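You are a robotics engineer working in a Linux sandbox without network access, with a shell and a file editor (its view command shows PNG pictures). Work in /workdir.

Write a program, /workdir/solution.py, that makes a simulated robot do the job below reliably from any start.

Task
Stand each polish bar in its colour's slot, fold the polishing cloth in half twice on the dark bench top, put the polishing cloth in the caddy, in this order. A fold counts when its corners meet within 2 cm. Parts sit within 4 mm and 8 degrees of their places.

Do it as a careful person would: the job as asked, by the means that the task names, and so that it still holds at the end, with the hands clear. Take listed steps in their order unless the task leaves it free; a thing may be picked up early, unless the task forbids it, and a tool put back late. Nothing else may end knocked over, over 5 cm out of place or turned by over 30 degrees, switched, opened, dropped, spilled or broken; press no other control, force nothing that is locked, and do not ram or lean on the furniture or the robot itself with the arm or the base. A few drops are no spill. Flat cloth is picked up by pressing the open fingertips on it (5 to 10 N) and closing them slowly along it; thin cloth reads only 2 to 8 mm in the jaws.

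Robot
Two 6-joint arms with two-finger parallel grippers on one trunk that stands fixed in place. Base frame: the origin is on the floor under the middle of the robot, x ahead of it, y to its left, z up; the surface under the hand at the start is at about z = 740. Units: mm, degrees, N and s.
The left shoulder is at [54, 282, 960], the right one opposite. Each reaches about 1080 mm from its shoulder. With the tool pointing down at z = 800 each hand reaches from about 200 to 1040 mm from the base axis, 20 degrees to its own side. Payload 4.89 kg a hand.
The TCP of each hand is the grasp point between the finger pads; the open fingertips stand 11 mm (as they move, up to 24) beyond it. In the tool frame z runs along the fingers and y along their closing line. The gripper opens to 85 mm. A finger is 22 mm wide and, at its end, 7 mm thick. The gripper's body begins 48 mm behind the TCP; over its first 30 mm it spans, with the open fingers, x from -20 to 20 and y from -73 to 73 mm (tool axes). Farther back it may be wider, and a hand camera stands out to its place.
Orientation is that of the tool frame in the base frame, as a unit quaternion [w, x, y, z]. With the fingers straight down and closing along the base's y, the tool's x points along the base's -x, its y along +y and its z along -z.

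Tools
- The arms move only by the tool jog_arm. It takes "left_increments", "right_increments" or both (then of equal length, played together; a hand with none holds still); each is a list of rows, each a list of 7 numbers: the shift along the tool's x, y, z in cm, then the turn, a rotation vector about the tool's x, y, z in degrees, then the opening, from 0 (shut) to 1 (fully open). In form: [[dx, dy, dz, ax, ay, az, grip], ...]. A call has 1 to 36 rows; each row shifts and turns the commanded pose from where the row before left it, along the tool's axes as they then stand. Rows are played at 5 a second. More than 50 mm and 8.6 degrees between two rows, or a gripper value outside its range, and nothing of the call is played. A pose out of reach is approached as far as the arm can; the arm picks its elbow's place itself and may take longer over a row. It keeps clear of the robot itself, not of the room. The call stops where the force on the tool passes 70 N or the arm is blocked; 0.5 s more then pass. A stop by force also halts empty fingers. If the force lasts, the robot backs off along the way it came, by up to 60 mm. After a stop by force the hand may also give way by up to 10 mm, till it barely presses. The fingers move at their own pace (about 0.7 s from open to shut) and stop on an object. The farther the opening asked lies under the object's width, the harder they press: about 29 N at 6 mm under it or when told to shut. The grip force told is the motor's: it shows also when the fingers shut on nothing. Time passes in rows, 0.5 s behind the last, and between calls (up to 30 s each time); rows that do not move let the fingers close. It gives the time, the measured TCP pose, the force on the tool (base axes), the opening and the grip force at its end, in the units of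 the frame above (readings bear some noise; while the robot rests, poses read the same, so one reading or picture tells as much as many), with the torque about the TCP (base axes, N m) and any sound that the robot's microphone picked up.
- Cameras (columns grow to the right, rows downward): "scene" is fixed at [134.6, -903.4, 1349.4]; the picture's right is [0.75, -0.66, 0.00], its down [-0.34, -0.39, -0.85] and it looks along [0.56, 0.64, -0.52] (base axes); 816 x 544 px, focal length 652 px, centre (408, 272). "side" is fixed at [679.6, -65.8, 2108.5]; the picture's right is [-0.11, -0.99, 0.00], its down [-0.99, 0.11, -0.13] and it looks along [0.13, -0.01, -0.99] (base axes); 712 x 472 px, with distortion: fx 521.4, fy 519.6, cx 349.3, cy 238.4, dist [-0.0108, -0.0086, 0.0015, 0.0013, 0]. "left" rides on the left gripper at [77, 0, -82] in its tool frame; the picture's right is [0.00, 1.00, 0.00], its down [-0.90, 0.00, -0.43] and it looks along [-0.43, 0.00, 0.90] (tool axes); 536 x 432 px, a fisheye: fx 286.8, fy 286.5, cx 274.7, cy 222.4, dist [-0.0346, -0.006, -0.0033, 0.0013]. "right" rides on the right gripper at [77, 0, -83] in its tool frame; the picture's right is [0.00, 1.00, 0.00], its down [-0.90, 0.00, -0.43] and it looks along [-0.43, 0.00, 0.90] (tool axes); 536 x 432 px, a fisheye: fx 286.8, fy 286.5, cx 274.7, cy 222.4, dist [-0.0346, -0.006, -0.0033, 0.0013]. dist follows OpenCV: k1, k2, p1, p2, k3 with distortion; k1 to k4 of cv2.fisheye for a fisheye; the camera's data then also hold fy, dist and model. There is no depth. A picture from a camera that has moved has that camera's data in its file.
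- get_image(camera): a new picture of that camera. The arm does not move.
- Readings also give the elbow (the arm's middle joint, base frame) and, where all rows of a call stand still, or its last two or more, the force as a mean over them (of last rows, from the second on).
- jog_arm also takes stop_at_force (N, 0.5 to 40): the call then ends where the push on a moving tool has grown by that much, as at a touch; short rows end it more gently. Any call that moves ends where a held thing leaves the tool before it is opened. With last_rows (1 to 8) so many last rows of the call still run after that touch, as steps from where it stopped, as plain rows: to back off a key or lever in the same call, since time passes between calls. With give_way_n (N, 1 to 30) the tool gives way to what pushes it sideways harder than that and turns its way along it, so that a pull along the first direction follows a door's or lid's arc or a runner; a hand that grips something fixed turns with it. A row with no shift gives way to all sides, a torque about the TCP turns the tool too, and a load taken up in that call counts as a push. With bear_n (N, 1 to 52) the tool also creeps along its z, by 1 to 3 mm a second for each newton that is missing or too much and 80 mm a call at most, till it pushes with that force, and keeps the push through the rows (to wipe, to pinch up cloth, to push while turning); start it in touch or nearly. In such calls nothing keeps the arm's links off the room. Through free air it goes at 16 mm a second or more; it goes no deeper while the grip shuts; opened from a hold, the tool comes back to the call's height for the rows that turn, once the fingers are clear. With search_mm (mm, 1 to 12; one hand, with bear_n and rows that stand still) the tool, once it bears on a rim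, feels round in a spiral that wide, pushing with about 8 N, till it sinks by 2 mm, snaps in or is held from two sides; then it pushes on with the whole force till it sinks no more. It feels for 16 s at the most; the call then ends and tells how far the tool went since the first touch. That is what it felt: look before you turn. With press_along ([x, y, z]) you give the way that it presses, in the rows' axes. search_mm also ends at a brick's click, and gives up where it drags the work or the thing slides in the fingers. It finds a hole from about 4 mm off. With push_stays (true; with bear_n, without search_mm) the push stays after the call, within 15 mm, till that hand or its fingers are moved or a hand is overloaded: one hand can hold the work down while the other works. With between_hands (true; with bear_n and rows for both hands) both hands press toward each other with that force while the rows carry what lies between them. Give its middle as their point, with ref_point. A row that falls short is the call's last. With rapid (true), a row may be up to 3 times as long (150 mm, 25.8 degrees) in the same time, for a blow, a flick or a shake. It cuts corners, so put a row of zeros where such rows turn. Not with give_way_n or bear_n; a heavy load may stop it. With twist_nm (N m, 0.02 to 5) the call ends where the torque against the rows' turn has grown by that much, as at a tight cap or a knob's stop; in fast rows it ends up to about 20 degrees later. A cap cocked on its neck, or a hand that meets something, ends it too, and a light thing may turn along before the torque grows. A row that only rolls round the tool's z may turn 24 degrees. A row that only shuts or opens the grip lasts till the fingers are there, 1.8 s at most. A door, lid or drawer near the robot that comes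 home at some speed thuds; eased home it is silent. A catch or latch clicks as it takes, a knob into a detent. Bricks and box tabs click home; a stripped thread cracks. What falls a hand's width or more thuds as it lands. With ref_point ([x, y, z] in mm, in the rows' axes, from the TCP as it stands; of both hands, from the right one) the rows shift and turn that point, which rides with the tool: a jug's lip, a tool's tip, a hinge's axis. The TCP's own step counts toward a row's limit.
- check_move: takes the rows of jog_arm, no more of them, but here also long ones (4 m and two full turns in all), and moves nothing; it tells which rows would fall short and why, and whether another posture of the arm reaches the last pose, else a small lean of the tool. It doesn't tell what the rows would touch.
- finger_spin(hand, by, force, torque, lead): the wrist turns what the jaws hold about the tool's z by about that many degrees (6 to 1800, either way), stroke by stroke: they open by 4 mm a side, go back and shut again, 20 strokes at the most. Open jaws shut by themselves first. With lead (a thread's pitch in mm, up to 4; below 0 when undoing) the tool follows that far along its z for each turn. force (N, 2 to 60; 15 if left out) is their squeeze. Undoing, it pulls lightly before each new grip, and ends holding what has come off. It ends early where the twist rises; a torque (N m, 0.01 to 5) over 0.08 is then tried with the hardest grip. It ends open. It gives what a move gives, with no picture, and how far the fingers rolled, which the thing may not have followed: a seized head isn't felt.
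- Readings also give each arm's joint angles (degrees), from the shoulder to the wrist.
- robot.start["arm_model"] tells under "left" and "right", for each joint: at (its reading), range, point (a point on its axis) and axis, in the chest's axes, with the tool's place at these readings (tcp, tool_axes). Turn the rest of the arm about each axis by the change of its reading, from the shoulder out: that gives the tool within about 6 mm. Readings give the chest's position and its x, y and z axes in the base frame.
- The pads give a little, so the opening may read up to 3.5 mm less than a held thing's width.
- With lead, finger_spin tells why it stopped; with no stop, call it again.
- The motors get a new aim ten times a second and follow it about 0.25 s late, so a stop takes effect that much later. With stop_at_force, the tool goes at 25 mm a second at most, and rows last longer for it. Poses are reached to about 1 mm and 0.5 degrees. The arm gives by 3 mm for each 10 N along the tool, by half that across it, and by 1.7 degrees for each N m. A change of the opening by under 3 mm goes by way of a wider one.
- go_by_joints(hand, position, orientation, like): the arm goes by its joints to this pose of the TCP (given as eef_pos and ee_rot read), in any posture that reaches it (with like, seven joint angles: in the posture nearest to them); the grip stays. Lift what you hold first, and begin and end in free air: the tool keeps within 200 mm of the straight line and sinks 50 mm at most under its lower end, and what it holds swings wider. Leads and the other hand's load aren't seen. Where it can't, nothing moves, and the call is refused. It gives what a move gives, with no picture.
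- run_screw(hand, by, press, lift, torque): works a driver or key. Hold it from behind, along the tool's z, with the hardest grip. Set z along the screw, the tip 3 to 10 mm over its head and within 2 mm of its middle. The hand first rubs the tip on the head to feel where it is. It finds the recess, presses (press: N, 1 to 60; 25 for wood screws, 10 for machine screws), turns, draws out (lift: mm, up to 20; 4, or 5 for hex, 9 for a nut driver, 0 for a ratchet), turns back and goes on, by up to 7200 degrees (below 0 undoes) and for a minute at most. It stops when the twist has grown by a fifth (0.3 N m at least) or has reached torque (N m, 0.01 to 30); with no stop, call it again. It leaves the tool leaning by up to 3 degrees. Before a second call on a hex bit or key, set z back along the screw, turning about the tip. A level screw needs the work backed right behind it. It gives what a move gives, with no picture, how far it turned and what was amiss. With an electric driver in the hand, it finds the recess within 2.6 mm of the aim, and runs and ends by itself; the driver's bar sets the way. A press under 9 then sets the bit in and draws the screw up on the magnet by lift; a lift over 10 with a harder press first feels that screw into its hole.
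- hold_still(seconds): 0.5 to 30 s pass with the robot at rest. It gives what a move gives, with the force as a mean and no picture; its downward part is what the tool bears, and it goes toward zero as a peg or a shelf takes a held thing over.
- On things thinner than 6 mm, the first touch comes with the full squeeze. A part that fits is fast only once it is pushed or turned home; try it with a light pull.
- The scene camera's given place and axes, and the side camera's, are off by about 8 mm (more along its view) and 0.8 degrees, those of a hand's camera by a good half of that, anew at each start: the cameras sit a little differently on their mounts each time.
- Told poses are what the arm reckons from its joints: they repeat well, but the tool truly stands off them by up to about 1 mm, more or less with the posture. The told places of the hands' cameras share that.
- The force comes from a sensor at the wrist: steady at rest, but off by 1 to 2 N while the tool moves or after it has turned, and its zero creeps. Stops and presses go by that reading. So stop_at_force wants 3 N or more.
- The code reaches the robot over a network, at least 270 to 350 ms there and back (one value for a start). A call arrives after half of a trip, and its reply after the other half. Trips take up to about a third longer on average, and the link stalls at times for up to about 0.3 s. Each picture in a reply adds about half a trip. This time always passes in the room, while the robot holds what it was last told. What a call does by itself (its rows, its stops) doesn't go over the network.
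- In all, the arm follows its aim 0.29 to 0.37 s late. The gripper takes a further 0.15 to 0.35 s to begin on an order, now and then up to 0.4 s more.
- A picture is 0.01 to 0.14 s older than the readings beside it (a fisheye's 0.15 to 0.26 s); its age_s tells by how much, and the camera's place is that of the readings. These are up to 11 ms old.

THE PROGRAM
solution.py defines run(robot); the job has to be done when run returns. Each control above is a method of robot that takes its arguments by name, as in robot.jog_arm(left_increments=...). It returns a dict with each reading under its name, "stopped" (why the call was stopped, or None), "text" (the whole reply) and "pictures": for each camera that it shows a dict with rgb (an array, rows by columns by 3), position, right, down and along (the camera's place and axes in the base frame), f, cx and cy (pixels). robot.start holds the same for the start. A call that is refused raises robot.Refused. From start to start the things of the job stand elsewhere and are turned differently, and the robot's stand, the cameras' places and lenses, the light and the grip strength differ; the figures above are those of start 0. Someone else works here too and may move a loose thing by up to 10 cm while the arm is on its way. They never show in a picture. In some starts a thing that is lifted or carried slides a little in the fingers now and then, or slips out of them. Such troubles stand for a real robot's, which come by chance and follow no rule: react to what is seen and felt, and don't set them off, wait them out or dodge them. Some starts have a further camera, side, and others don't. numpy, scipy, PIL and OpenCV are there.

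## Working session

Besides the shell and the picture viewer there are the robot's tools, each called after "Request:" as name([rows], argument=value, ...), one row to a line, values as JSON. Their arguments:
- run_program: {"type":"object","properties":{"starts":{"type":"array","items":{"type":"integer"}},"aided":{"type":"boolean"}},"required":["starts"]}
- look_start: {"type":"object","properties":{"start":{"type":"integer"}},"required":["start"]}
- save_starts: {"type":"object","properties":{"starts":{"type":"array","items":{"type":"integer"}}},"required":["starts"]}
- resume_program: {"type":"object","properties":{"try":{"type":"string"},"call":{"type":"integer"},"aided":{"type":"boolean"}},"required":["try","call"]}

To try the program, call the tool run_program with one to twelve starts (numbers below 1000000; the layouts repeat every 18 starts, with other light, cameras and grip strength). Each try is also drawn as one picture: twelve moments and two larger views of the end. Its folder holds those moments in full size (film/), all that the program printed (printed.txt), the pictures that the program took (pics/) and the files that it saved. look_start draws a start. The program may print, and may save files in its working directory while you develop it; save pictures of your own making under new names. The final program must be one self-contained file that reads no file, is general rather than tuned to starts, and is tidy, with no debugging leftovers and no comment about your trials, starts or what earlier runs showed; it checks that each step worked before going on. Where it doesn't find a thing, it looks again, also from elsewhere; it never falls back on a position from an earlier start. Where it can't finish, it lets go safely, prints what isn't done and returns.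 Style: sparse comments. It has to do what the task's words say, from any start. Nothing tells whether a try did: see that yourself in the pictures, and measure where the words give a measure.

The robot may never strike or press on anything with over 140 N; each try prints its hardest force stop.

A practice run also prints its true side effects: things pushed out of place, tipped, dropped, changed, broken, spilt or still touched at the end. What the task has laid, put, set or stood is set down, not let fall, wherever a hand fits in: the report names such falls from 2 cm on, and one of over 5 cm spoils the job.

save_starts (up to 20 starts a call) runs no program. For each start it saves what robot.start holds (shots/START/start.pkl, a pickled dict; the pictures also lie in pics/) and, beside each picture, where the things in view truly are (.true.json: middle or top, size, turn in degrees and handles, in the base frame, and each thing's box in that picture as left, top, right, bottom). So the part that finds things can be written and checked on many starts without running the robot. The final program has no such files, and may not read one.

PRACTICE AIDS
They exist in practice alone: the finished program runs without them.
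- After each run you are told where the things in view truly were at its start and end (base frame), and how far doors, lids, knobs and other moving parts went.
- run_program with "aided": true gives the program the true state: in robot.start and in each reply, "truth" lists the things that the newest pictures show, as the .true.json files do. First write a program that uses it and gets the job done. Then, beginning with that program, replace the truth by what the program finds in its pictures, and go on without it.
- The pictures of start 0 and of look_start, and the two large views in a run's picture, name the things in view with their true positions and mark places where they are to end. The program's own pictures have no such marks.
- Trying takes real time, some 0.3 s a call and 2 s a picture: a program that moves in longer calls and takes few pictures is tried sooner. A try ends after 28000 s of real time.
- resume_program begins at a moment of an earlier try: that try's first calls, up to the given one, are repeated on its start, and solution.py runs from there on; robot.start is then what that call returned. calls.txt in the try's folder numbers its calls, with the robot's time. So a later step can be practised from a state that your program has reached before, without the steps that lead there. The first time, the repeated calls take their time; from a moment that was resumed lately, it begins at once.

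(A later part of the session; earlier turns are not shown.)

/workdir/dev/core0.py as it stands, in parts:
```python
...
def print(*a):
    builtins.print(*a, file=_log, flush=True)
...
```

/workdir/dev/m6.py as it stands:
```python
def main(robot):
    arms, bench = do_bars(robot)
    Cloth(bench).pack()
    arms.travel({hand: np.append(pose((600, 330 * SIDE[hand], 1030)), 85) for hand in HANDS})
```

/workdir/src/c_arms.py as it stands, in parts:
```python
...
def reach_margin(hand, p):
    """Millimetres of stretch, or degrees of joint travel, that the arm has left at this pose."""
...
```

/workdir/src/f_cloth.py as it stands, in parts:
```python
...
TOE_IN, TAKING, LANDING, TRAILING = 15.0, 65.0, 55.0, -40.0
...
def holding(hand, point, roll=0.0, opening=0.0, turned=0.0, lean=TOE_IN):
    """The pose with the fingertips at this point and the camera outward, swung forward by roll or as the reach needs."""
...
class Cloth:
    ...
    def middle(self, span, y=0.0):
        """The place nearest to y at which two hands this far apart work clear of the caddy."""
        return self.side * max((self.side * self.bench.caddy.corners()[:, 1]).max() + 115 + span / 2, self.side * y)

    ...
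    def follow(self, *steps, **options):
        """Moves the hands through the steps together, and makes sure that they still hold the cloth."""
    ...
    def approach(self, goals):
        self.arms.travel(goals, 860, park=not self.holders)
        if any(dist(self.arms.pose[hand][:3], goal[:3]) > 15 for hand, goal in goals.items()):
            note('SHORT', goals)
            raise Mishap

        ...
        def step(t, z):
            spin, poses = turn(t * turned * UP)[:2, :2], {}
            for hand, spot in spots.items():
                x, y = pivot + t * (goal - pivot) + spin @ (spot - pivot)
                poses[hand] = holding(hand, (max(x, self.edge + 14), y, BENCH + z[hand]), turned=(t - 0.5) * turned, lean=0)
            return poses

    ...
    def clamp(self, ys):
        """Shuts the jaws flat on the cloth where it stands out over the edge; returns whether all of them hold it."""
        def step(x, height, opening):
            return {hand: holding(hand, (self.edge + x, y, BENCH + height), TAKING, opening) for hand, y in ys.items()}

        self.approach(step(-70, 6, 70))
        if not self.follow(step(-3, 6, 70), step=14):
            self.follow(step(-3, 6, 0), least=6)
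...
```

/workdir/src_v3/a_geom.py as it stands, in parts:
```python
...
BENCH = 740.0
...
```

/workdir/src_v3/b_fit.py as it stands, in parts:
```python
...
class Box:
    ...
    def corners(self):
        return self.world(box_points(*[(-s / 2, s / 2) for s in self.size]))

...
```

```bash
cd /workdir && cat src/d_bars.py
```

```text
# ---------------------------------------------------------------- the bench and what is on it

SURVEY = ((720, 470, 1050, 0, 0), (720, 170, 1050, 0, 0), (800, 230, 930, 75, 0), (800, 330, 930, -75, 0),
          (760, 300, 900, 0, 30), (740, 300, 1000, 0, -15))
LEANS = (0, 8, 14, 18, 22, 26)


class Bench:
    def __init__(self, arms):
        self.arms, self.edge, self.caddy, self.slots, self.bars, self.views = arms, None, None, {}, {}, []

    def things(self, but=None):
        return [self.caddy] + [bar for name, bar in self.bars.items() if name != but]

    def slot(self, name, lift=0.0):
        return self.caddy.world([SLOT_X, self.slots[name], CADDY_FLOOR + (BAR[2] - CADDY[2]) / 2 + lift])

    def slotted(self, name):
        return name in self.bars and dist(self.bars[name].centre, self.slot(name)) < 8

    def move_caddy(self, caddy):
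        names, self.caddy = [name for name in COLOURS if self.slotted(name)], caddy
        self.bars.update({name: make_bar(name, self.slot(name), caddy.axes) for name in names})

    def survey(self, stations=SURVEY, offset=(0, 0, 0)):
        self.views = []
        for x, y, z, yaw, lean in stations:
            goals = {hand: np.append(shifted(pose((x, y - 620 * (hand == "right"), z), yaw, lean), offset), 85) for hand in HANDS}
            self.arms.travel(goals)
            self.views += [self.arms.look(hand) for hand in HANDS]

    def find_all(self):
        for offset in ((0, 0, 0), (-40, 60, 40), (20, -60, 20)):
            self.survey(offset=offset)
            self.caddy = find_caddy(self.views)
            if self.caddy:
                break
        else:
            raise Failure("the caddy was not found")
        for name in COLOURS:
            self.bars.update({name: bar for bar in find_bar(self.views, name, self.things())[:1]})
        fit_boxes(self.views, self.things(), errors=self.arms.errors, stages=((12, True),) + ROUGH)
        for name in list(self.bars):
            self.bars[name] = refit_bar(self.views, self.bars[name], self.things(name))
        fit_boxes(self.views, self.things(), errors=self.arms.errors, stages=FINE)
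        self.slots, self.edge = slot_colours(self.views, self.caddy), find_edge(self.views)
        for view in self.views:
            view._maps.clear()

    def bare(self, points):
        """Whether the survey showed bare bench top at all of these points."""
        return agreement(self.views, "bench", points[..., None, :]).min(-1) > 0.35


def hand_points(opening):
    """Points on the fingers, the gripper's body and the camera, in the tool frame."""
    w, tip = opening / 2, tip_length(opening)
    finger = np.vstack([box_points((-11, 0, 11), (w, w + 7), (tip,)), box_points((-11, 0, 11), (w + 13,), (tip - 10, tip - 25)),
                        box_points((-16, 16), (w + 26,), (-25,)), box_points((-20, 20), (35, 73), (-48,))])
    return np.vstack([finger, finger * [1, -1, 1], box_points((55, 77, 99), (-22, 0, 22), (-65, -100))])


def clearance(p, opening, things):
    points = p[:3] + hand_points(opening) @ tool(*p[3:6]).T
    gaps = [points[:, 2].min() - BENCH + 4]
    for thing in things:
        gap = thing.gap(points)
        if thing.name == "wood":
            inside = TRAY / 2 - np.abs(thing.local(points)[:, :2] - (TRAY_X, 0))
            gap = np.maximum(gap, np.minimum(inside.min(1), points[:, 2] - BENCH - CADDY_FLOOR + 4))
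        gaps.append(gap.min())
    return min(gaps)


def stands(bar):
    return abs(bar.axes[2, 2]) > 0.9


class Grasp:
    """A way to hold a bar: across its side of the given size, with the tool at this yaw and lean."""

    def __init__(self, hand, bar, side, yaw, lean, depth):
        self.hand, self.side, self.depth, self.size, self.opening = hand, side, depth, BAR[side], BAR[side] + 16
        along, tip = tool(yaw, lean)[:, 2], tip_length(self.size)
        if stands(bar):
            point = bar.centre + UP * (BAR[2] - depth) / 2 - along * (tip + depth / 2 / along[2])
        else:
            low = bar.corners()[:, 2].min() + 4 + 11 * abs(np.sin(np.radians(lean)))
            point = at(bar.centre - 6 * np.sign(lean) * heading(yaw), low) - along * tip
        self.pose = pose(point, yaw, lean)
        self.hover = shifted(self.pose, (0, 0, 60 if stands(bar) else 90))
        self.hold(bar, self.pose)

    def hold(self, bar, p):
        axes = tool(*p[3:])
        self.offset, self.axes = (bar.centre - p[:3]) @ axes, axes.T @ bar.axes

    def bar_at(self, name, p):
        axes = tool(*p[3:])
        bar = make_bar(name, p[:3] + axes @ self.offset, axes @ self.axes)
        bar.frame = axes
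        return bar

    def upright_at(self, centre, yaw):
        """The tool pose that stands the held bar there, with the jaws' faces along that yaw."""
        long = self.axes[:, 2]
        leans = [wrap(np.degrees(np.arctan2(-s * long[0], -s * long[2]))) for s in (1, -1)]
        lean = min(leans, key=abs)
        return pose(centre - tool(yaw, lean) @ self.offset, yaw, lean)


def cloth_beside(bench, bar, side):
    """How much cloth stands where the fingers would take this side of the bar, from 0 to 1."""
    spots = box_points((-13, -6, 0, 6, 13), [s * (BAR[side] / 2 + k) for s in (-1, 1) for k in (3, 7, 12)], [BAR[2] / 2 - 19])
    return within_cloth(bench.views, bar.world(spots[:, [1 - side, side, 2]]), bench.things()).mean() if stands(bar) else 0


def grasps(bench, bar):
    """All grasps within reach and with room for the hand, the easiest first."""
    options = []
    for side in (side for side in (1, 0) if abs(bar.axes[2, side]) < 0.5):
        cloth = cloth_beside(bench, bar, side)
        for hand, flip, lean in itertools.product(HANDS, (90, -90), LEANS if stands(bar) else (25, 38, -52, -65)):
            yaw = wrap(bearing(bar.axes[:, side]) + flip)
            grasp = Grasp(hand, bar, side, yaw, lean, 9 if cloth > 0.15 else 15)
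            if reaches(hand, grasp.pose, grasp.hover):
                room = clearance(grasp.pose, grasp.opening, bench.things(bar.name))
                twist = abs(yaw - bearing(bar.centre - SHOULDER[hand]))
                grasp.risk = 6 * max(8 - room, 0) + 200 * max(cloth - 0.15, 0)
                grasp.cost = grasp.risk + twist / 10 + abs(lean) / 3 + abs(bar.centre[1] - SHOULDER[hand][1]) / 50
                options += [grasp] * bool(room > 0)
    return sorted(options, key=lambda grasp: grasp.cost)


def slot_yaw(bench, name, grasp):
    """The yaw at which this grasp takes the bar into its slot, or None."""
    for yaw in sorted((wrap(bench.caddy.yaw + flip) for flip in (0, 180)), key=abs):
        if grasp.side == 1 and reaches(grasp.hand, *(grasp.upright_at(bench.slot(name, lift), yaw) for lift in (0, 82))):
            return yaw
    return None


def direct_grasp(bench, bar):
    options = grasps(bench, bar) if stands(bar) else []
    safe = (grasp for grasp in options if grasp.risk < options[0].risk + 20)
    return next((grasp for grasp in safe if slot_yaw(bench, bar.name, grasp) is not None), None)


def stopover(bench, bar, grasp):
    """A pose that stands the held bar on bare bench, where a hand can take it on to its slot."""
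    things = bench.things(bar.name)
    spots = Plan((660, -560), (920, 420), 30).points(BENCH).reshape(-1, 3)
    spots = spots[bench.bare(spots[:, None] + box_points((-35, 0, 35), (-35, 0, 35), [0]))]
    room = np.min([thing.gap(spots + 20 * UP) for thing in things], 0)
    cost = np.linalg.norm(spots - bar.centre, axis=1) + 8 * np.maximum(80 - room, 0) + 2 * np.maximum(spots[:, 0] - 760, 0)
    for spot in spots[np.argsort(cost)][:150]:
        for yaw in sorted((0, 45, -45, 90, -90), key=lambda a: abs(a - grasp.pose[3])):
            goal = grasp.upright_at(spot + UP * BAR[2] / 2, yaw)
            if reaches(grasp.hand, goal, shifted(goal, (0, 0, 90))) and clearance(goal, grasp.opening, things) > 12:
                if direct_grasp(bench, grasp.bar_at(bar.name, goal)):
                    return goal
    return None


def plan_bar(bench, name):
    """A grasp, and a stopover if that grasp cannot take the bar to its slot."""
    bar = bench.bars[name]
    grasp = direct_grasp(bench, bar)
    if grasp:
        return grasp, None
    for grasp in grasps(bench, bar)[:6]:
        goal = stopover(bench, bar, grasp)
        if goal is not None:
            return grasp, goal
    return None, None


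# ---------------------------------------------------------------- the bars

GOOD_FIT = 0.5


def look_for_bar(bench, name, views, near=None):
    """Fits the bar anew from these views, standing or lying; returns whether it was found."""
    others = bench.things(name)
    for rests in (RESTS[:1], RESTS[1:]):
        fits = [refit_bar(views, bar, others, (0, 90)) for bar in find_bar(views, name, others, near, rests)[:3]]
        best = max(fits, key=lambda bar: bar.quality, default=None)
        if best and best.quality > GOOD_FIT + 0.1:
            bench.bars[name] = best
            return True
    return False


def search_bar(bench, name, hand=None):
    """Looks round the place where the bar was last, then over the whole bench."""
    arms, last = bench.arms, bench.bars.pop(name, None)
    if last and hand:
        views = []
        for side in (-1, 1):
            azimuth = bearing(last.centre - SHOULDER[hand]) + 30 * side
            goal = pose(at(last.centre - 90 * heading(azimuth), 960), azimuth, 5)
            arms.travel({hand: np.append(arms.route(hand, goal)[1], 85)})
            views.append(arms.look(hand))
        if look_for_bar(bench, name, views, last.centre):
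            return True
    for offset in ((0, 0, 0), (40, -70, 0)):
        bench.survey(offset=offset)
        if look_for_bar(bench, name, bench.views):
            return True
    return False


def holds_bar(arms, grasp):
    return abs(arms.width(grasp.hand) - grasp.size + 1) < 4


def pick_bar(bench, name):
    """Returns the grasp and the stopover, if any, once the bar is held and lifted."""
    arms = bench.arms
    grasp, goal = plan_bar(bench, name)
    if grasp is None:
        return None, None
    hand, bar = grasp.hand, bench.bars[name]
    arms.travel({hand: np.append(grasp.hover, 70)})
    fit = refit_bar([arms.look(hand)], bar, bench.things(name), (0, 25, -25))
    note('refit', fit, bar)
    if fit.quality < GOOD_FIT:
        search_bar(bench, name, hand)
        return None, None
    bench.bars[name] = fit
    yaw = grasp.pose[3] + wrap(bearing(fit.axes[:, grasp.side]) + 90 - grasp.pose[3], 180)
    grasp = Grasp(hand, fit, grasp.side, yaw, grasp.pose[4], grasp.depth)
    if dist(fit.centre, bar.centre) > 12 or reach_margin(hand, grasp.pose) < -5:
        return None, None
    arms.go(hand, np.append(grasp.hover, grasp.opening), shifted(grasp.pose, (0, 0, 26 if stands(fit) else 44)), step=25)
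    if not arms.go(hand, grasp.pose, step=5, stop_at_force=8):
        arms.grip(hand, 0)
        if holds_bar(arms, grasp):
            arms.go(hand, shifted(arms.pose[hand], (0, 0, 12)), grasp.hover, step=20)
            return grasp, goal
        arms.grip(hand, grasp.opening)
    arms.go(hand, grasp.hover)
    search_bar(bench, name, hand)
    return None, None


def check_hold(bench, name, grasp):
    """Measures how the bar sits in the fingers; returns the view, or None if the bar is gone."""
    arms, hand = bench.arms, grasp.hand
    if not holds_bar(arms, grasp):
        return None
    view = arms.look(hand)
    fits = []
    for span, swing in ((3, 0), (20, 24)):
        fit = grasp.bar_at(name, arms.pose[hand])
        snap(view, fit, (), [(x, 0, z, 0, a, 0) for x in np.linspace(-span, span, min(2 * span + 1, 21))
                             for z in range(-2, 15) for a in range(-swing, swing + 1, 3)])
        fit_boxes([view], [fit], stages=FINE, freedom=np.array([2, 1, 2, 0, swing / 12, 0]))
        note('hold', fit, ((fit.centre - grasp.bar_at(name, arms.pose[hand]).centre) @ arms.axes(hand)).round(1))
        fits.append(fit)
    bar = fits[fits[1].quality > fits[0].quality + 0.2]
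    if bar.quality > GOOD_FIT:
        grasp.hold(bar, arms.pose[hand])
    return view


def release_bar(arms, grasp, gap):
    arms.grip(grasp.hand, grasp.size + gap)
    arms.go(grasp.hand, shifted(arms.pose[grasp.hand], (0, 0, 25)), step=10)
    arms.go(grasp.hand, arms.route(grasp.hand, arms.pose[grasp.hand])[0])


def stand_bar(bench, name, grasp, goal):
    arms, hand = bench.arms, grasp.hand
    centre = grasp.bar_at(name, goal).centre
    arms.travel({hand: shifted(goal, (0, 0, 45))}, height=TRAVEL_Z + 15, step=32)
    if check_hold(bench, name, grasp) is None:
        return False
    goal = grasp.upright_at(centre, goal[3])
    arms.go(hand, shifted(goal, (0, 0, 45)), shifted(goal, (0, 0, 10)), step=20)
    arms.go(hand, shifted(goal, (0, 0, -4)), step=5, stop_at_force=5)
    held = holds_bar(arms, grasp)
    bench.bars[name] = grasp.bar_at(name, goal)
    release_bar(arms, grasp, 16)
    return held


def track_caddy(bench, view, *held):
    """Refines the caddy's place from a close view; returns whether it is still about there."""
    fit, others = make_caddy(bench.caddy.centre, bench.caddy.yaw), [*bench.bars.values(), *held]
    snap(view, fit, others, [(x, y, 0, 0, 0, a) for x in range(-6, 7, 2) for y in range(-6, 7, 2) for a in (-1.5, 0, 1.5)])
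    fit_boxes([view], [fit], others, stages=FINE)
    note('caddy', fit, bench.caddy)
    if fit.quality > GOOD_FIT:
        bench.move_caddy(fit)
    return fit.quality > GOOD_FIT


def locate_caddy(bench, hand):
    """Looks at the caddy from above and, if it is no longer in its place, from round about."""
    arms, views = bench.arms, []
    for x, y, z in ((-20, 0, 960), (-90, 130, 1030), (-90, -130, 1030), (40, 0, 1030)):
        goal = pose(at(bench.caddy.centre + (x, y, 0), z), 0, 8)
        arms.travel({hand: arms.route(hand, goal)[1]})
        views.append(arms.look(hand))
        if len(views) == 1 and track_caddy(bench, views[0]):
            return
    caddy = find_caddy(views)
    if caddy is None:
        raise Failure("the caddy was lost from sight")
    fit_boxes(views, [caddy])
    bench.move_caddy(caddy)


def tipped(p, pivot, degrees):
    """The pose swung about its closing line through the pivot."""
    swing = turn(-degrees * heading(p[3] + 90))
    return pose(pivot + swing @ (p[:3] - pivot), p[3], p[4] + degrees)


def slot_bar(bench, name, grasp):
    """Takes the held bar into its slot as far as the fingers fit; after a miss, with one edge first."""
    arms, hand = bench.arms, grasp.hand
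    yaw, depth = slot_yaw(bench, name, grasp), CADDY[2] - CADDY_FLOOR
    bench.bars.pop(name)
    crowded = any(dist(bar.centre, bench.slot(name)) < 50 for bar in bench.bars.values())

    def above(lift, ahead=0.0, aside=0.0):
        angle = yaw + wrap(bench.caddy.yaw - yaw, 180)
        return grasp.upright_at(bench.slot(name, lift) + ahead * heading(angle) + aside * heading(angle + 90), angle)

    arms.travel({hand: above(depth + 52)}, height=TRAVEL_Z + 10, step=32)
    for tilt, aside in ((0, 0), (14, 0), (14, 1.5), (14, -1.5), (0, 0), (14, 3), (14, -3)):
        view = check_hold(bench, name, grasp)
        if view is None:
            return
        track_caddy(bench, view, grasp.bar_at(name, arms.pose[hand]))
        entered = above(depth - 6, -tilt / 10, aside)
        edge = bench.slot(name, depth - BAR[2] / 2) - SLOT[0] / 2 * heading(entered[3])
        entry = shifted(tipped(entered, edge, tilt), tilt / 2 * heading(entered[3]))
        fingertips = above(0)[:3] + tip_length(grasp.size) * tool(*above(0)[3:])[:, 2]
        lift = max(bench.slot(name, BAR[2] / 2)[2] - 2 - fingertips[2], 0) if crowded else -3
        arms.go(hand, shifted(entry, 45 * UP), shifted(entry, 16 * UP), step=20)
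        righting = [tipped(entered, edge, angle) for angle in range(tilt, -1, -7)]
        arms.go(hand, shifted(entry, 12 * UP), entry, *righting, above(lift, 0, aside), step=5, spin=3, stop_at_force=6)
        short = arms.pose[hand][2] - above(0)[2]
        note('short', short, lift)
        if short < depth - 11 and holds_bar(arms, grasp):
            return release_bar(arms, grasp, 4.5)
        arms.go(hand, shifted(arms.pose[hand], 25 * UP), above(depth + 30), step=15)
    raise Failure("the " + name + " bar would not go into its slot")


def in_slot(bench, name, view):
    bar = make_bar(name, bench.slot(name), bench.caddy.axes)
    snap(view, bar, bench.things(name), [(x, y, z, 0, 0, 0) for x in (-2, 0, 2) for y in (-2, 0, 2) for z in range(0, 30, 2)])
    fit_boxes([view], [bar], bench.things(name), stages=FINE, freedom=np.array([2, 2, 2, 0, 0, 0]))
    note('in slot', bar)
    if bar.quality > 0.4 and dist(bar.centre, bench.slot(name)) < 7:
        bench.bars[name] = make_bar(name, bench.slot(name), bench.caddy.axes)
        return True
    return False


def place_bar(bench, name):
    arms = bench.arms
    for _ in range(8):
        if name not in bench.bars and not search_bar(bench, name):
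            return False
        if dist(bench.bars[name].centre[:2], bench.slot(name)[:2]) < 6:
            return True
        grasp, goal = pick_bar(bench, name)
        if grasp is None or (goal is not None and stand_bar(bench, name, grasp, goal)):
            continue
        if goal is None:
            slot_bar(bench, name, grasp)
            if in_slot(bench, name, arms.look(grasp.hand)):
                return True
        bench.bars[name] = grasp.bar_at(name, arms.pose[grasp.hand])
        search_bar(bench, name, grasp.hand)
    return False
```

```bash
cd /workdir && cat dev/off.py dev/x3.py dev/build.sh dev/shapes.py dev/sheet.py; python dev/mock.py 595 -270 0 2>&1 | head -150
```

```text
import pickle,glob,sys,time,os
src=''.join(open(f).read() for f in sorted(glob.glob('/workdir/src/[a-z]_*.py')))
exec(compile(src,'src','exec'))
def mkview(h,r,width=85):
    p=r['pictures'][h] if 'pictures' in r else r
    F=np.column_stack([p['right'],p['down'],p['along']])
    M=np.array([[0,-.9031,-.4293],[1,0,0],[0,-.4293,.9031]])
    R=F@M.T
    return View(h,p,np.array(p['position'])-R@[77,0,-82.6],R,width,np.zeros(6))
def load(d):
    D=pickle.load(open(d+'/data.pkl','rb'))
    return [mkview(h,r) for h,r in D],{x['name']:x for h,r in D for x in r['truth'] if 'centre' in x}
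def drawbox(im,v,c,R,size,col,s):
    P=box_points(*[(-a/2,a/2) for a in size])
    for i,j in itertools.combinations(range(8),2):
        if (P[i]!=P[j]).sum()==1:
            t=np.linspace(0,1,12)[:,None]
            uv=v.project(c+(P[i]*t+P[j]*(1-t))@R.T)
            cv2.polylines(im,[np.round(((uv+.5)*s-.5)*8).astype(np.int32)],False,col,1,cv2.LINE_AA,3)
def big(v,s): return cv2.resize(v.rgb[:,:,::-1],None,fx=s,fy=s,interpolation=cv2.INTER_CUBIC)
def grid(ims,cols,out='/workdir/dev/t.png'):
    ims=list(ims)
    while len(ims)%cols: ims.append(np.zeros_like(ims[0]))
    cv2.imwrite(out,np.vstack([np.hstack(ims[k:k+cols]) for k in range(0,len(ims),cols)]))
def note(*a): pass
def loadrun(d):
    out={}
    with open(d+'/views.pkl','rb') as f:
        while True:
            try: r=pickle.load(f)
            except EOFError: break
            v=View(r['hand'],r['picture'],r['tcp'],r['axes'],r['width'],r['error']); v.error=r['error']
            v.truth={x['name']:x for x in r['truth'] or [] if 'centre' in x}; out[r['n']]=v
    return out
def tbox(v,name):
    t=v.truth['caddy' if name=='wood' else name+' polish bar']
    return make_caddy(t['centre'],t['yaw']+90) if name=='wood' else make_bar(name,t['centre'],turn((t['yaw']+90)*UP))
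def dots(im,v,box,s,col):
    for p in v.project(box.world(np.array(box.edges)[:,0])):
        if abs(p).max()<3000: cv2.circle(im,tuple(np.round((p+.5)*s-.5).astype(int).tolist()),1,col,-1)
def main(robot):
    arms, bench = resume(robot, '013_start12')
    cloth = Cloth(bench); cloth.near = np.array([640., 45.])
    cloth.pack()
#!/bin/sh
cd /workdir; cat src/[a-z]_*.py dev/harness.py "$@" > solution.py; python3 -c "import ast;ast.parse(open('solution.py').read())"
import sys,glob,cv2,numpy as np
# shapes.py RUN scale first count cols starts...
run=sys.argv[1]; s=float(sys.argv[2]); first=int(sys.argv[3]); count=int(sys.argv[4]); cols=int(sys.argv[5]); rows=[]; n=int(330*s)
for st in sys.argv[6:]:
    fs=sorted(glob.glob(f'/workdir/runs/{run}_start{st}/shape_*.png'))
    fs=fs[first:first+count] if first>=0 else fs[-count:]
    ims=[cv2.resize(cv2.imread(f),(n,n),interpolation=cv2.INTER_AREA) for f in fs]
    while len(ims)%cols: ims.append(np.zeros((n,n,3),np.uint8))
    rows+=[np.hstack(ims[k:k+cols]) for k in range(0,len(ims),cols)]
cv2.imwrite('/workdir/dev/t.png',np.vstack(rows))
import sys
exec(open('/workdir/dev/off.py').read())
V=loadrun(sys.argv[1]); cols=int(sys.argv[2]); s=float(sys.argv[3]); ims=[]
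for n in (map(int,sys.argv[4:]) if len(sys.argv)>4 else list(V)[12:]):
    im=big(V[n],s)[::-1,::-1].copy(); cv2.putText(im,str(n),(3,16),0,.55,(255,255,255),2); ims.append(im)
grid(ims,cols)
1 l 17 [658, 266, 1098, -90, 5, 20] 85 margin 59 
   SHAPE 15 14910.75 [[802.0, 279.6], [802.0, 279.6]] [18.1, 18.1]
2 l 10 [856, 280, 839, -90, 0, 0] 0 margin 60 
3 l 3 [856, 280, 782, -90, 0, 0] 0 margin 65 
4 l 4 [856, 280, 765, -90, 0, 0] 0 margin 65 
  # press -0.5
5 l 20 [619, 280, 764, -90, 0, 0] 0 margin 65 
6 l 3 [619, 280, 834, -90, 0, 0] 0 margin 65 
7 l 12 [376, 265, 1098, -90, 5, 20] 85 margin 60 
   SHAPE 14 14947.875 [[564.7, 279.6], [564.7, 279.6]] [18.4, 18.4]
8 l 13 [511, 284, 752, -90, 15, 65] 70 margin -110 !!!!!
9 l 5 [578, 284, 752, -90, 15, 65] 70 margin 37 
10 l 6 [571, 286, 756, -90, 15, 65] 0 margin 39 
11 r 14 [560, -480, 1000, 90, 0, 0] 85 margin 48 
12 l 22 [617, 47, 1200, -90, 15, 0] 0 margin 40 
13 l 21 [945, 263, 843, -90, 15, -1] 0 margin 6 
14 r 16 [489, 79, 1098, 90, 5, -20] 85 margin 48 
   SHAPE 13 14914.125 [[662.7, 57.0], [662.7, 57.0]] [17.2, 17.2]
15 r 10 [716, 57, 839, 90, 0, 0] 0 margin 56 
16 r 3 [716, 56, 782, 90, 0, 0] 0 margin 65 
17 r 4 [716, 56, 765, 90, 0, 0] 0 margin 65 
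  # press -0.5
18 l 9 [855, 263, 842, -90, 15, -19] 0 margin 6 
18 r 9 [619, 56, 764, 90, 0, 0] 0 margin 65 
19 r 3 [619, 56, 834, 90, 0, 0] 0 margin 65 
20 r 12 [376, 72, 1098, 90, 5, -20] 85 margin 54 
   SHAPE 12 14958.0 [[565.5, 57.3], [565.5, 57.3]] [16.8, 16.8]
21 r 11 [511, 53, 752, 90, 15, -65] 70 margin 40 
22 r 5 [578, 53, 752, 90, 15, -65] 70 margin 42 
23 r 6 [571, 50, 756, 90, 15, -65] 0 margin 45 
24 l 18 [635, 321, 1133, -90, 15, 0] 0 margin 33 
24 r 18 [635, -8, 1133, 90, 15, 0] 0 margin 47 
25 l 2 [635, 326, 1133, -90, 15, 0] 0 margin 50 
25 r 2 [635, -13, 1133, 90, 15, 0] 0 margin 51 
  # stretched 326.8
26 l 1 [635, 321, 1133, -90, 15, 0] 0 margin 50 
26 r 1 [635, -8, 1133, 90, 15, 0] 0 margin 51 
27 l 24 [793, 280, 872, -90, 15, -20] 0 margin 50 
27 r 24 [793, -49, 872, 90, 15, 20] 0 margin 20 
28 l 8 [864, 280, 772, -90, 15, -22] 0 margin 4 
28 r 8 [859, -49, 774, 90, 15, 10] 0 margin 5 
29 l 4 [864, 280, 776, -90, 15, -22] 30 margin 4 
30 l 4 [885, 280, 797, -90, 15, -22] 30 margin -20 !!!!!
31 l 4 [892, 280, 863, -90, 15, -22] 30 margin -36 !!!!!
32 l 15 [413, 101, 1098, -90, 5, 20] 85 margin -17 !!!!!
   SHAPE 11 101017.125 [[603.5, 271.3], [603.5, -59.6]] [1.1, 2.6]
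33 r 4 [859, -49, 775, 90, 15, 10] 30 margin 12 
34 r 4 [872, -49, 803, 90, 15, 10] 30 margin -1 !!!!!
35 r 4 [875, -49, 871, 90, 15, 10] 30 margin -15 !!!!!
  # OPEN 35 
36 l 13 [472, 204, 978, -90, 5, 20] 85 margin 60 
36 r 13 [472, 9, 978, 90, 5, -20] 85 margin -7 !!!!!
   SHAPE 10 100220.625 [[603.5, 271.3], [603.5, -57.6]] [2.2, 1.7]
  # front [[603.5, 271.3], [603.5, -57.6]] [2.2, 1.7] 
37 l 8 [654, 236, 839, -90, 0, 0] 0 margin 63 
37 r 8 [654, -23, 839, 90, 0, 0] 0 margin 57 
38 l 3 [654, 236, 782, -90, 0, 0] 0 margin 65 
38 r 3 [654, -23, 782, 90, 0, 0] 0 margin 65 
39 l 4 [654, 236, 765, -90, 0, 0] 0 margin 65 
39 r 4 [654, -23, 765, 90, 0, 0] 0 margin 65 
  # press -0.5 -0.5
40 l 4 [622, 236, 764, -90, 0, 0] 0 margin 65 
40 r 4 [622, -23, 764, 90, 0, 0] 0 margin 65 
41 l 3 [622, 236, 834, -90, 0, 0] 0 margin 65 
41 r 3 [622, -23, 834, 90, 0, 0] 0 margin 65 
42 l 9 [440, 204, 978, -90, 5, 20] 85 margin 64 
42 r 9 [440, 9, 978, 90, 5, -20] 85 margin 57 
   SHAPE 9 100170.0 [[570.5, 272.3], [570.5, -57.7]] [3.0, 1.7]
  # front [[570.5, 272.3], [570.5, -57.7]] [3.0, 1.7] 
43 l 13 [511, 257, 752, -90, 15, 65] 70 margin -186 !!!!!
43 r 13 [511, -43, 752, 90, 15, -65] 70 margin 49 
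44 l 5 [578, 257, 752, -90, 15, 65] 70 margin 43 
44 r 5 [578, -43, 752, 90, 15, -65] 70 margin 51 
45 l 6 [571, 259, 756, -90, 15, 65] 0 margin 44 
45 r 6 [571, -45, 756, 90, 15, -65] 0 margin 54 
  # offsets [[19.5, -19.0], [19.5, 19.0]]
46 l 13 [625, 255, 1061, -90, 15, 0] 0 margin 44 
46 r 13 [625, -49, 1061, 90, 15, 0] 0 margin 51 
47 l 25 [853, 255, 872, -90, 15, -20] 0 margin 7 
47 r 25 [849, -49, 873, 90, 15, 11] 0 margin 5 
48 l 5 [773, 255, 877, -90, 15, 0] 0 margin 41 
48 r 5 [773, -49, 877, 90, 15, 0] 0 margin 28 
   SHAPE 8 46001.25 [[614.0, 271.5], [614.0, -57.0]] [1.5, 0.8]
  # ends [[614.0, 271.5], [614.0, -57.0]] [1.5, 0.8] 330.0 328.5 
49 l 16 [614, 259, 764, -90, 15, 55] 0 margin 45 
49 r 16 [614, -45, 764, 90, 15, -55] 0 margin 51 
50 l 4 [614, 259, 768, -90, 15, 55] 16 margin 45 
50 r 4 [614, -45, 768, 90, 15, -55] 16 margin 60 
51 l 4 [586, 259, 776, -90, 15, 55] 16 margin 45 
51 r 4 [586, -45, 776, 90, 15, -55] 16 margin 58 
52 l 4 [577, 259, 839, -90, 15, 55] 16 margin 45 
52 r 4 [577, -45, 839, 90, 15, -55] 16 margin 58 
53 l 13 [614, 213, 979, -90, 5, 0] 85 margin 43 
53 r 13 [614, 1, 979, 90, 5, 0] 85 margin 58 
54 l 6 [763, 213, 979, -90, 5, 0] 85 margin 60 
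54 r 6 [763, 1, 979, 90, 5, 0] 85 margin 56 
   SHAPE 7 48619.125 [[614.0, 271.6], [614.0, -57.9]] [1.3, 2.0]
  # CHECK [148.5, 331.5] [149.0, 330.0] 1.0  
  # FOLD1 54
55 l 9 [688, 229, 839, -45, 0, 0] 0 margin 60 
55 r 9 [688, -15, 839, 135, 0, 0] 0 margin 47 
56 l 3 [688, 229, 782, -45, 0, 0] 0 margin 65 
56 r 3 [688, -15, 782, 135, 0, 0] 0 margin 47 
57 l 4 [688, 229, 765, -45, 0, 0] 0 margin 65 
57 r 4 [688, -15, 765, 135, 0, 0] 0 margin 47 
  # press -0.5 -0.5
58 l 31 [882, 47, 764, -135, 0, 0] 0 margin 6 
58 r 31 [638, 47, 764, 45, 0, 0] 0 margin 47 
59 l 3 [881, 47, 834, -135, -2, 2] 0 margin 9 
59 r 3 [638, 47, 834, 45, 0, 0] 0 margin 65 
60 l 15 [463, 138, 978, -90, 5, 20] 85 margin 2 
60 r 15 [463, -44, 978, 90, 5, -20] 85 margin 58 
   SHAPE 6 49479.75 [[593.9, 121.0], [594.4, -26.8]] [1.2, 1.0]
  # front [[593.9, 121.0], [594.4, -26.8]] [1.2, 1.0] 
61 l 11 [560, 480, 1000, -90, 0, 0] 85 margin 48 
61 r 11 [659, 47, 839, 90, 0, 0] 0 margin 59 
62 r 3 [659, 47, 782, 90, 0, 0] 0 margin 65 
63 r 4 [659, 47, 765, 90, 0, 0] 0 margin 65 
  # press -0.5
64 r 3 [637, 47, 764, 90, 0, 0] 0 margin 65 
65 r 3 [637, 47, 834, 90, 0, 0] 0 margin 65 
66 l 13 [439, 138, 978, -90, 5, 20] 85 margin 48 
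66 r 13 [439, -44, 978, 90, 5, -20] 85 margin 58 
   SHAPE 5 49761.0 [[570.5, 120.9], [570.5, -27.0]] [1.6, 2.0]
  # front [[570.5, 120.9], [570.5, -27.0]] [1.6, 2.0] 
67 l 11 [511, 106, 752, -90, 15, 65] 70 margin 55 
67 r 11 [511, -12, 752, 90, 15, -65] 70 margin 47 
68 l 5 [578, 106, 752, -90, 15, 65] 70 margin 59 
68 r 5 [578, -12, 752, 90, 15, -65] 70 margin 48 
69 l 6 [571, 108, 756, -90, 15, 65] 0 margin 62 
69 r 6 [571, -14, 756, 90, 15, -65] 0 margin 51 
  # offsets [[19.5, -19.0], [19.5, 19.0]]
70 l 14 [625, 73, 1095, -90, 15, 0] 0 margin 50 
70 r 14 [625, -49, 1095, 90, 15, 0] 0 margin 51 
71 l 27 [881, 73, 873, -90, 15, -5] 0 margin 8 
71 r 27 [879, -49, 873, 90, 15, 2] 0 margin 14 
72 l 5 [789, 73, 890, -90, 15, 0] 0 margin 29 
72 r 5 [789, -49, 890, 90, 15, 0] 0 margin 32 
   SHAPE 4 23785.875 [[614.0, 85.9], [614.0, -61.1]] [1.6, 0.8]
  # ends [[614.0, 85.9], [614.0, -61.1]] [1.6, 0.8] 147.8 147.0 
73 l 18 [614, 74, 764, -90, 15, 55] 0 margin 51 
73 r 18 [614, -49, 764, 90, 15, -55] 0 margin 51 
74 l 4 [614, 74, 768, -90, 15, 55] 16 margin 63 
74 r 4 [614, -49, 768, 90, 15, -55] 16 margin 60 
75 l 4 [586, 74, 776, -90, 15, 55] 16 margin 61 
75 r 4 [586, -49, 776, 90, 15, -55] 16 margin 59 
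76 l 4 [577, 74, 839, -90, 15, 55] 16 margin 61 
76 r 4 [577, -49, 839, 90, 15, -55] 16 margin 58 
77 l 13 [614, 103, 979, -90, 5, 0] 85 margin 60 
77 r 13 [614, -79, 979, 90, 5, 0] 85 margin 58 
```

```bash
cd /workdir && cat > dev/t13.py <<'EOF'
exec(open('/workdir/dev/off.py').read())
for E in (595,645):
  for x,h,roll in ((-70,6,65),(-60,6,65),(-50,6,65),(-65,60,65),(-60,90,45),(-55,110,40),(-55,110,30)):
    print(E,x,h,roll,[round(reach_margin('left',holding('left',np.array([E+x,y,BENCH+h]),roll,70))) for y in range(-100,480,40)])
EOF
python dev/t13.py
```

```text
595 -70 6 65 [37, 40, 44, 48, 53, 58, 65, 58, 50, 41, 32, 23, 15, 9, 5]
595 -60 6 65 [38, 41, 45, 49, 53, 59, 65, 58, 50, 41, 32, 24, 17, 11, 6]
595 -50 6 65 [39, 42, 45, 49, 54, 59, 64, 58, 50, 42, 33, 25, 18, 12, 8]
595 -65 60 65 [38, 41, 44, 48, 53, 58, 65, 58, 39, 21, 6, 4, -4, -9, -12]
595 -60 90 45 [49, 52, 55, 58, 61, 65, 60, 41, 19, 4, 3, -8, -15, -20, -13]
595 -55 110 40 [53, 55, 58, 61, 64, 63, 59, 54, 34, 18, 6, -1, -3, 1, 11]
595 -55 110 30 [59, 61, 63, 64, 62, 59, 56, 53, 50, 47, 42, 37, 37, 37, 32]
645 -70 6 65 [41, 44, 47, 51, 56, 61, 63, 57, 50, 43, 35, 28, 21, 16, 11]
645 -60 6 65 [42, 45, 48, 52, 57, 62, 63, 57, 50, 43, 36, 29, 22, 17, 12]
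645 -50 6 65 [42, 45, 49, 53, 57, 62, 62, 56, 50, 43, 36, 29, 23, 18, 13]
645 -65 60 65 [41, 44, 48, 52, 56, 61, 63, 57, 50, 43, 35, 28, 22, 16, 12]
645 -60 90 45 [52, 54, 57, 60, 63, 63, 59, 54, 50, 45, 41, 35, 32, 29, 26]
645 -55 110 40 [55, 57, 60, 62, 65, 61, 58, 54, 50, 46, 42, 38, 35, 32, 30]
645 -55 110 30 [61, 63, 65, 63, 61, 58, 56, 53, 50, 47, 44, 42, 40, 38, 36]
```

```bash
cd /workdir && python - <<'EOF'
import re
p='src/f_cloth.py'; s=open(p).read()
s=s.replace('''        def step(x, height, opening):
            return {hand: holding(hand, (self.edge + x, y, BENCH + height), TAKING, opening) for hand, y in ys.items()}

        self.approach(step(-70, 6, 70))
''','''        def step(x, height, opening, roll=TAKING):
            return {hand: holding(hand, (self.edge + x, y, BENCH + height), roll, opening) for hand, y in ys.items()}

        self.approach(step(-60, 110, 70, 30))
        self.follow(step(-70, 6, 70))
''')
s=s.replace('''        return self.side * max((self.side * self.bench.caddy.corners()[:, 1]).max() + 115 + span / 2, self.side * y)''',
'''        least = (self.side * self.bench.caddy.corners()[:, 1]).max() + 115 + span / 2
        return self.side * max(least, min(self.side * y, 300 - span / 2))''')
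open(p,'w').write(s)
EOF
python dev/mock.py 595 -270 0 2>&1 | grep '!!!\|Error'; echo; python dev/mock.py 645 -420 0 2>&1 | grep '!!!\|Error'; echo;  python dev/mock.py 595 -212 180 2>&1 | grep '!!!\|Error'; sh dev/build.sh dev/m6.py; ls runs | tail -20
```

```text
9 l 5 [511, 284, 752, -90, 15, 65] 70 margin -5 !!!!!
32 l 4 [885, 280, 797, -90, 15, -22] 30 margin -20 !!!!!
33 l 4 [892, 280, 863, -90, 15, -22] 30 margin -36 !!!!!
34 l 15 [413, 101, 1098, -90, 5, 20] 85 margin -17 !!!!!
36 r 4 [872, -49, 803, 90, 15, 10] 30 margin -1 !!!!!
37 r 4 [875, -49, 871, 90, 15, 10] 30 margin -15 !!!!!
38 r 13 [472, 9, 978, 90, 5, -20] 85 margin -7 !!!!!
IndexError: list index out of range

32 l 4 [917, 165, 804, -90, 15, -7] 30 margin -2 !!!!!
33 l 4 [920, 165, 872, -90, 15, -7] 30 margin -14 !!!!!
34 l 15 [463, -14, 1098, -90, 5, 20] 85 margin -6 !!!!!
36 r 4 [917, -165, 804, 90, 15, 7] 30 margin -2 !!!!!
37 r 4 [920, -165, 872, 90, 15, 7] 30 margin -14 !!!!!
38 r 13 [522, -98, 978, 90, 5, -20] 85 margin -6 !!!!!
IndexError: list index out of range

9 l 5 [511, 284, 752, -90, 15, 65] 70 margin -5 !!!!!
32 l 4 [885, 338, 797, -90, 15, -22] 30 margin -17 !!!!!
33 l 4 [892, 338, 863, -90, 15, -22] 30 margin -34 !!!!!
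34 l 15 [413, 159, 1098, -90, 5, 20] 85 margin -15 !!!!!
36 r 4 [867, 9, 804, 90, 15, 7] 30 margin -7 !!!!!
37 r 4 [870, 9, 872, 90, 15, 7] 30 margin -19 !!!!!
38 r 13 [472, 67, 978, 90, 5, -20] 85 margin -8 !!!!!
46 l 5 [511, 315, 752, -90, 15, 65] 70 margin -15 !!!!!
IndexError: list index out of range
012_start6
012_start7
012_start8
012_start9
013_start0
013_start1
013_start10
013_start11
013_start12
013_start16
013_start2
013_start3
013_start4
013_start5
013_start6
013_start7
014_start12
015_start12
016_start12
017_start12
```

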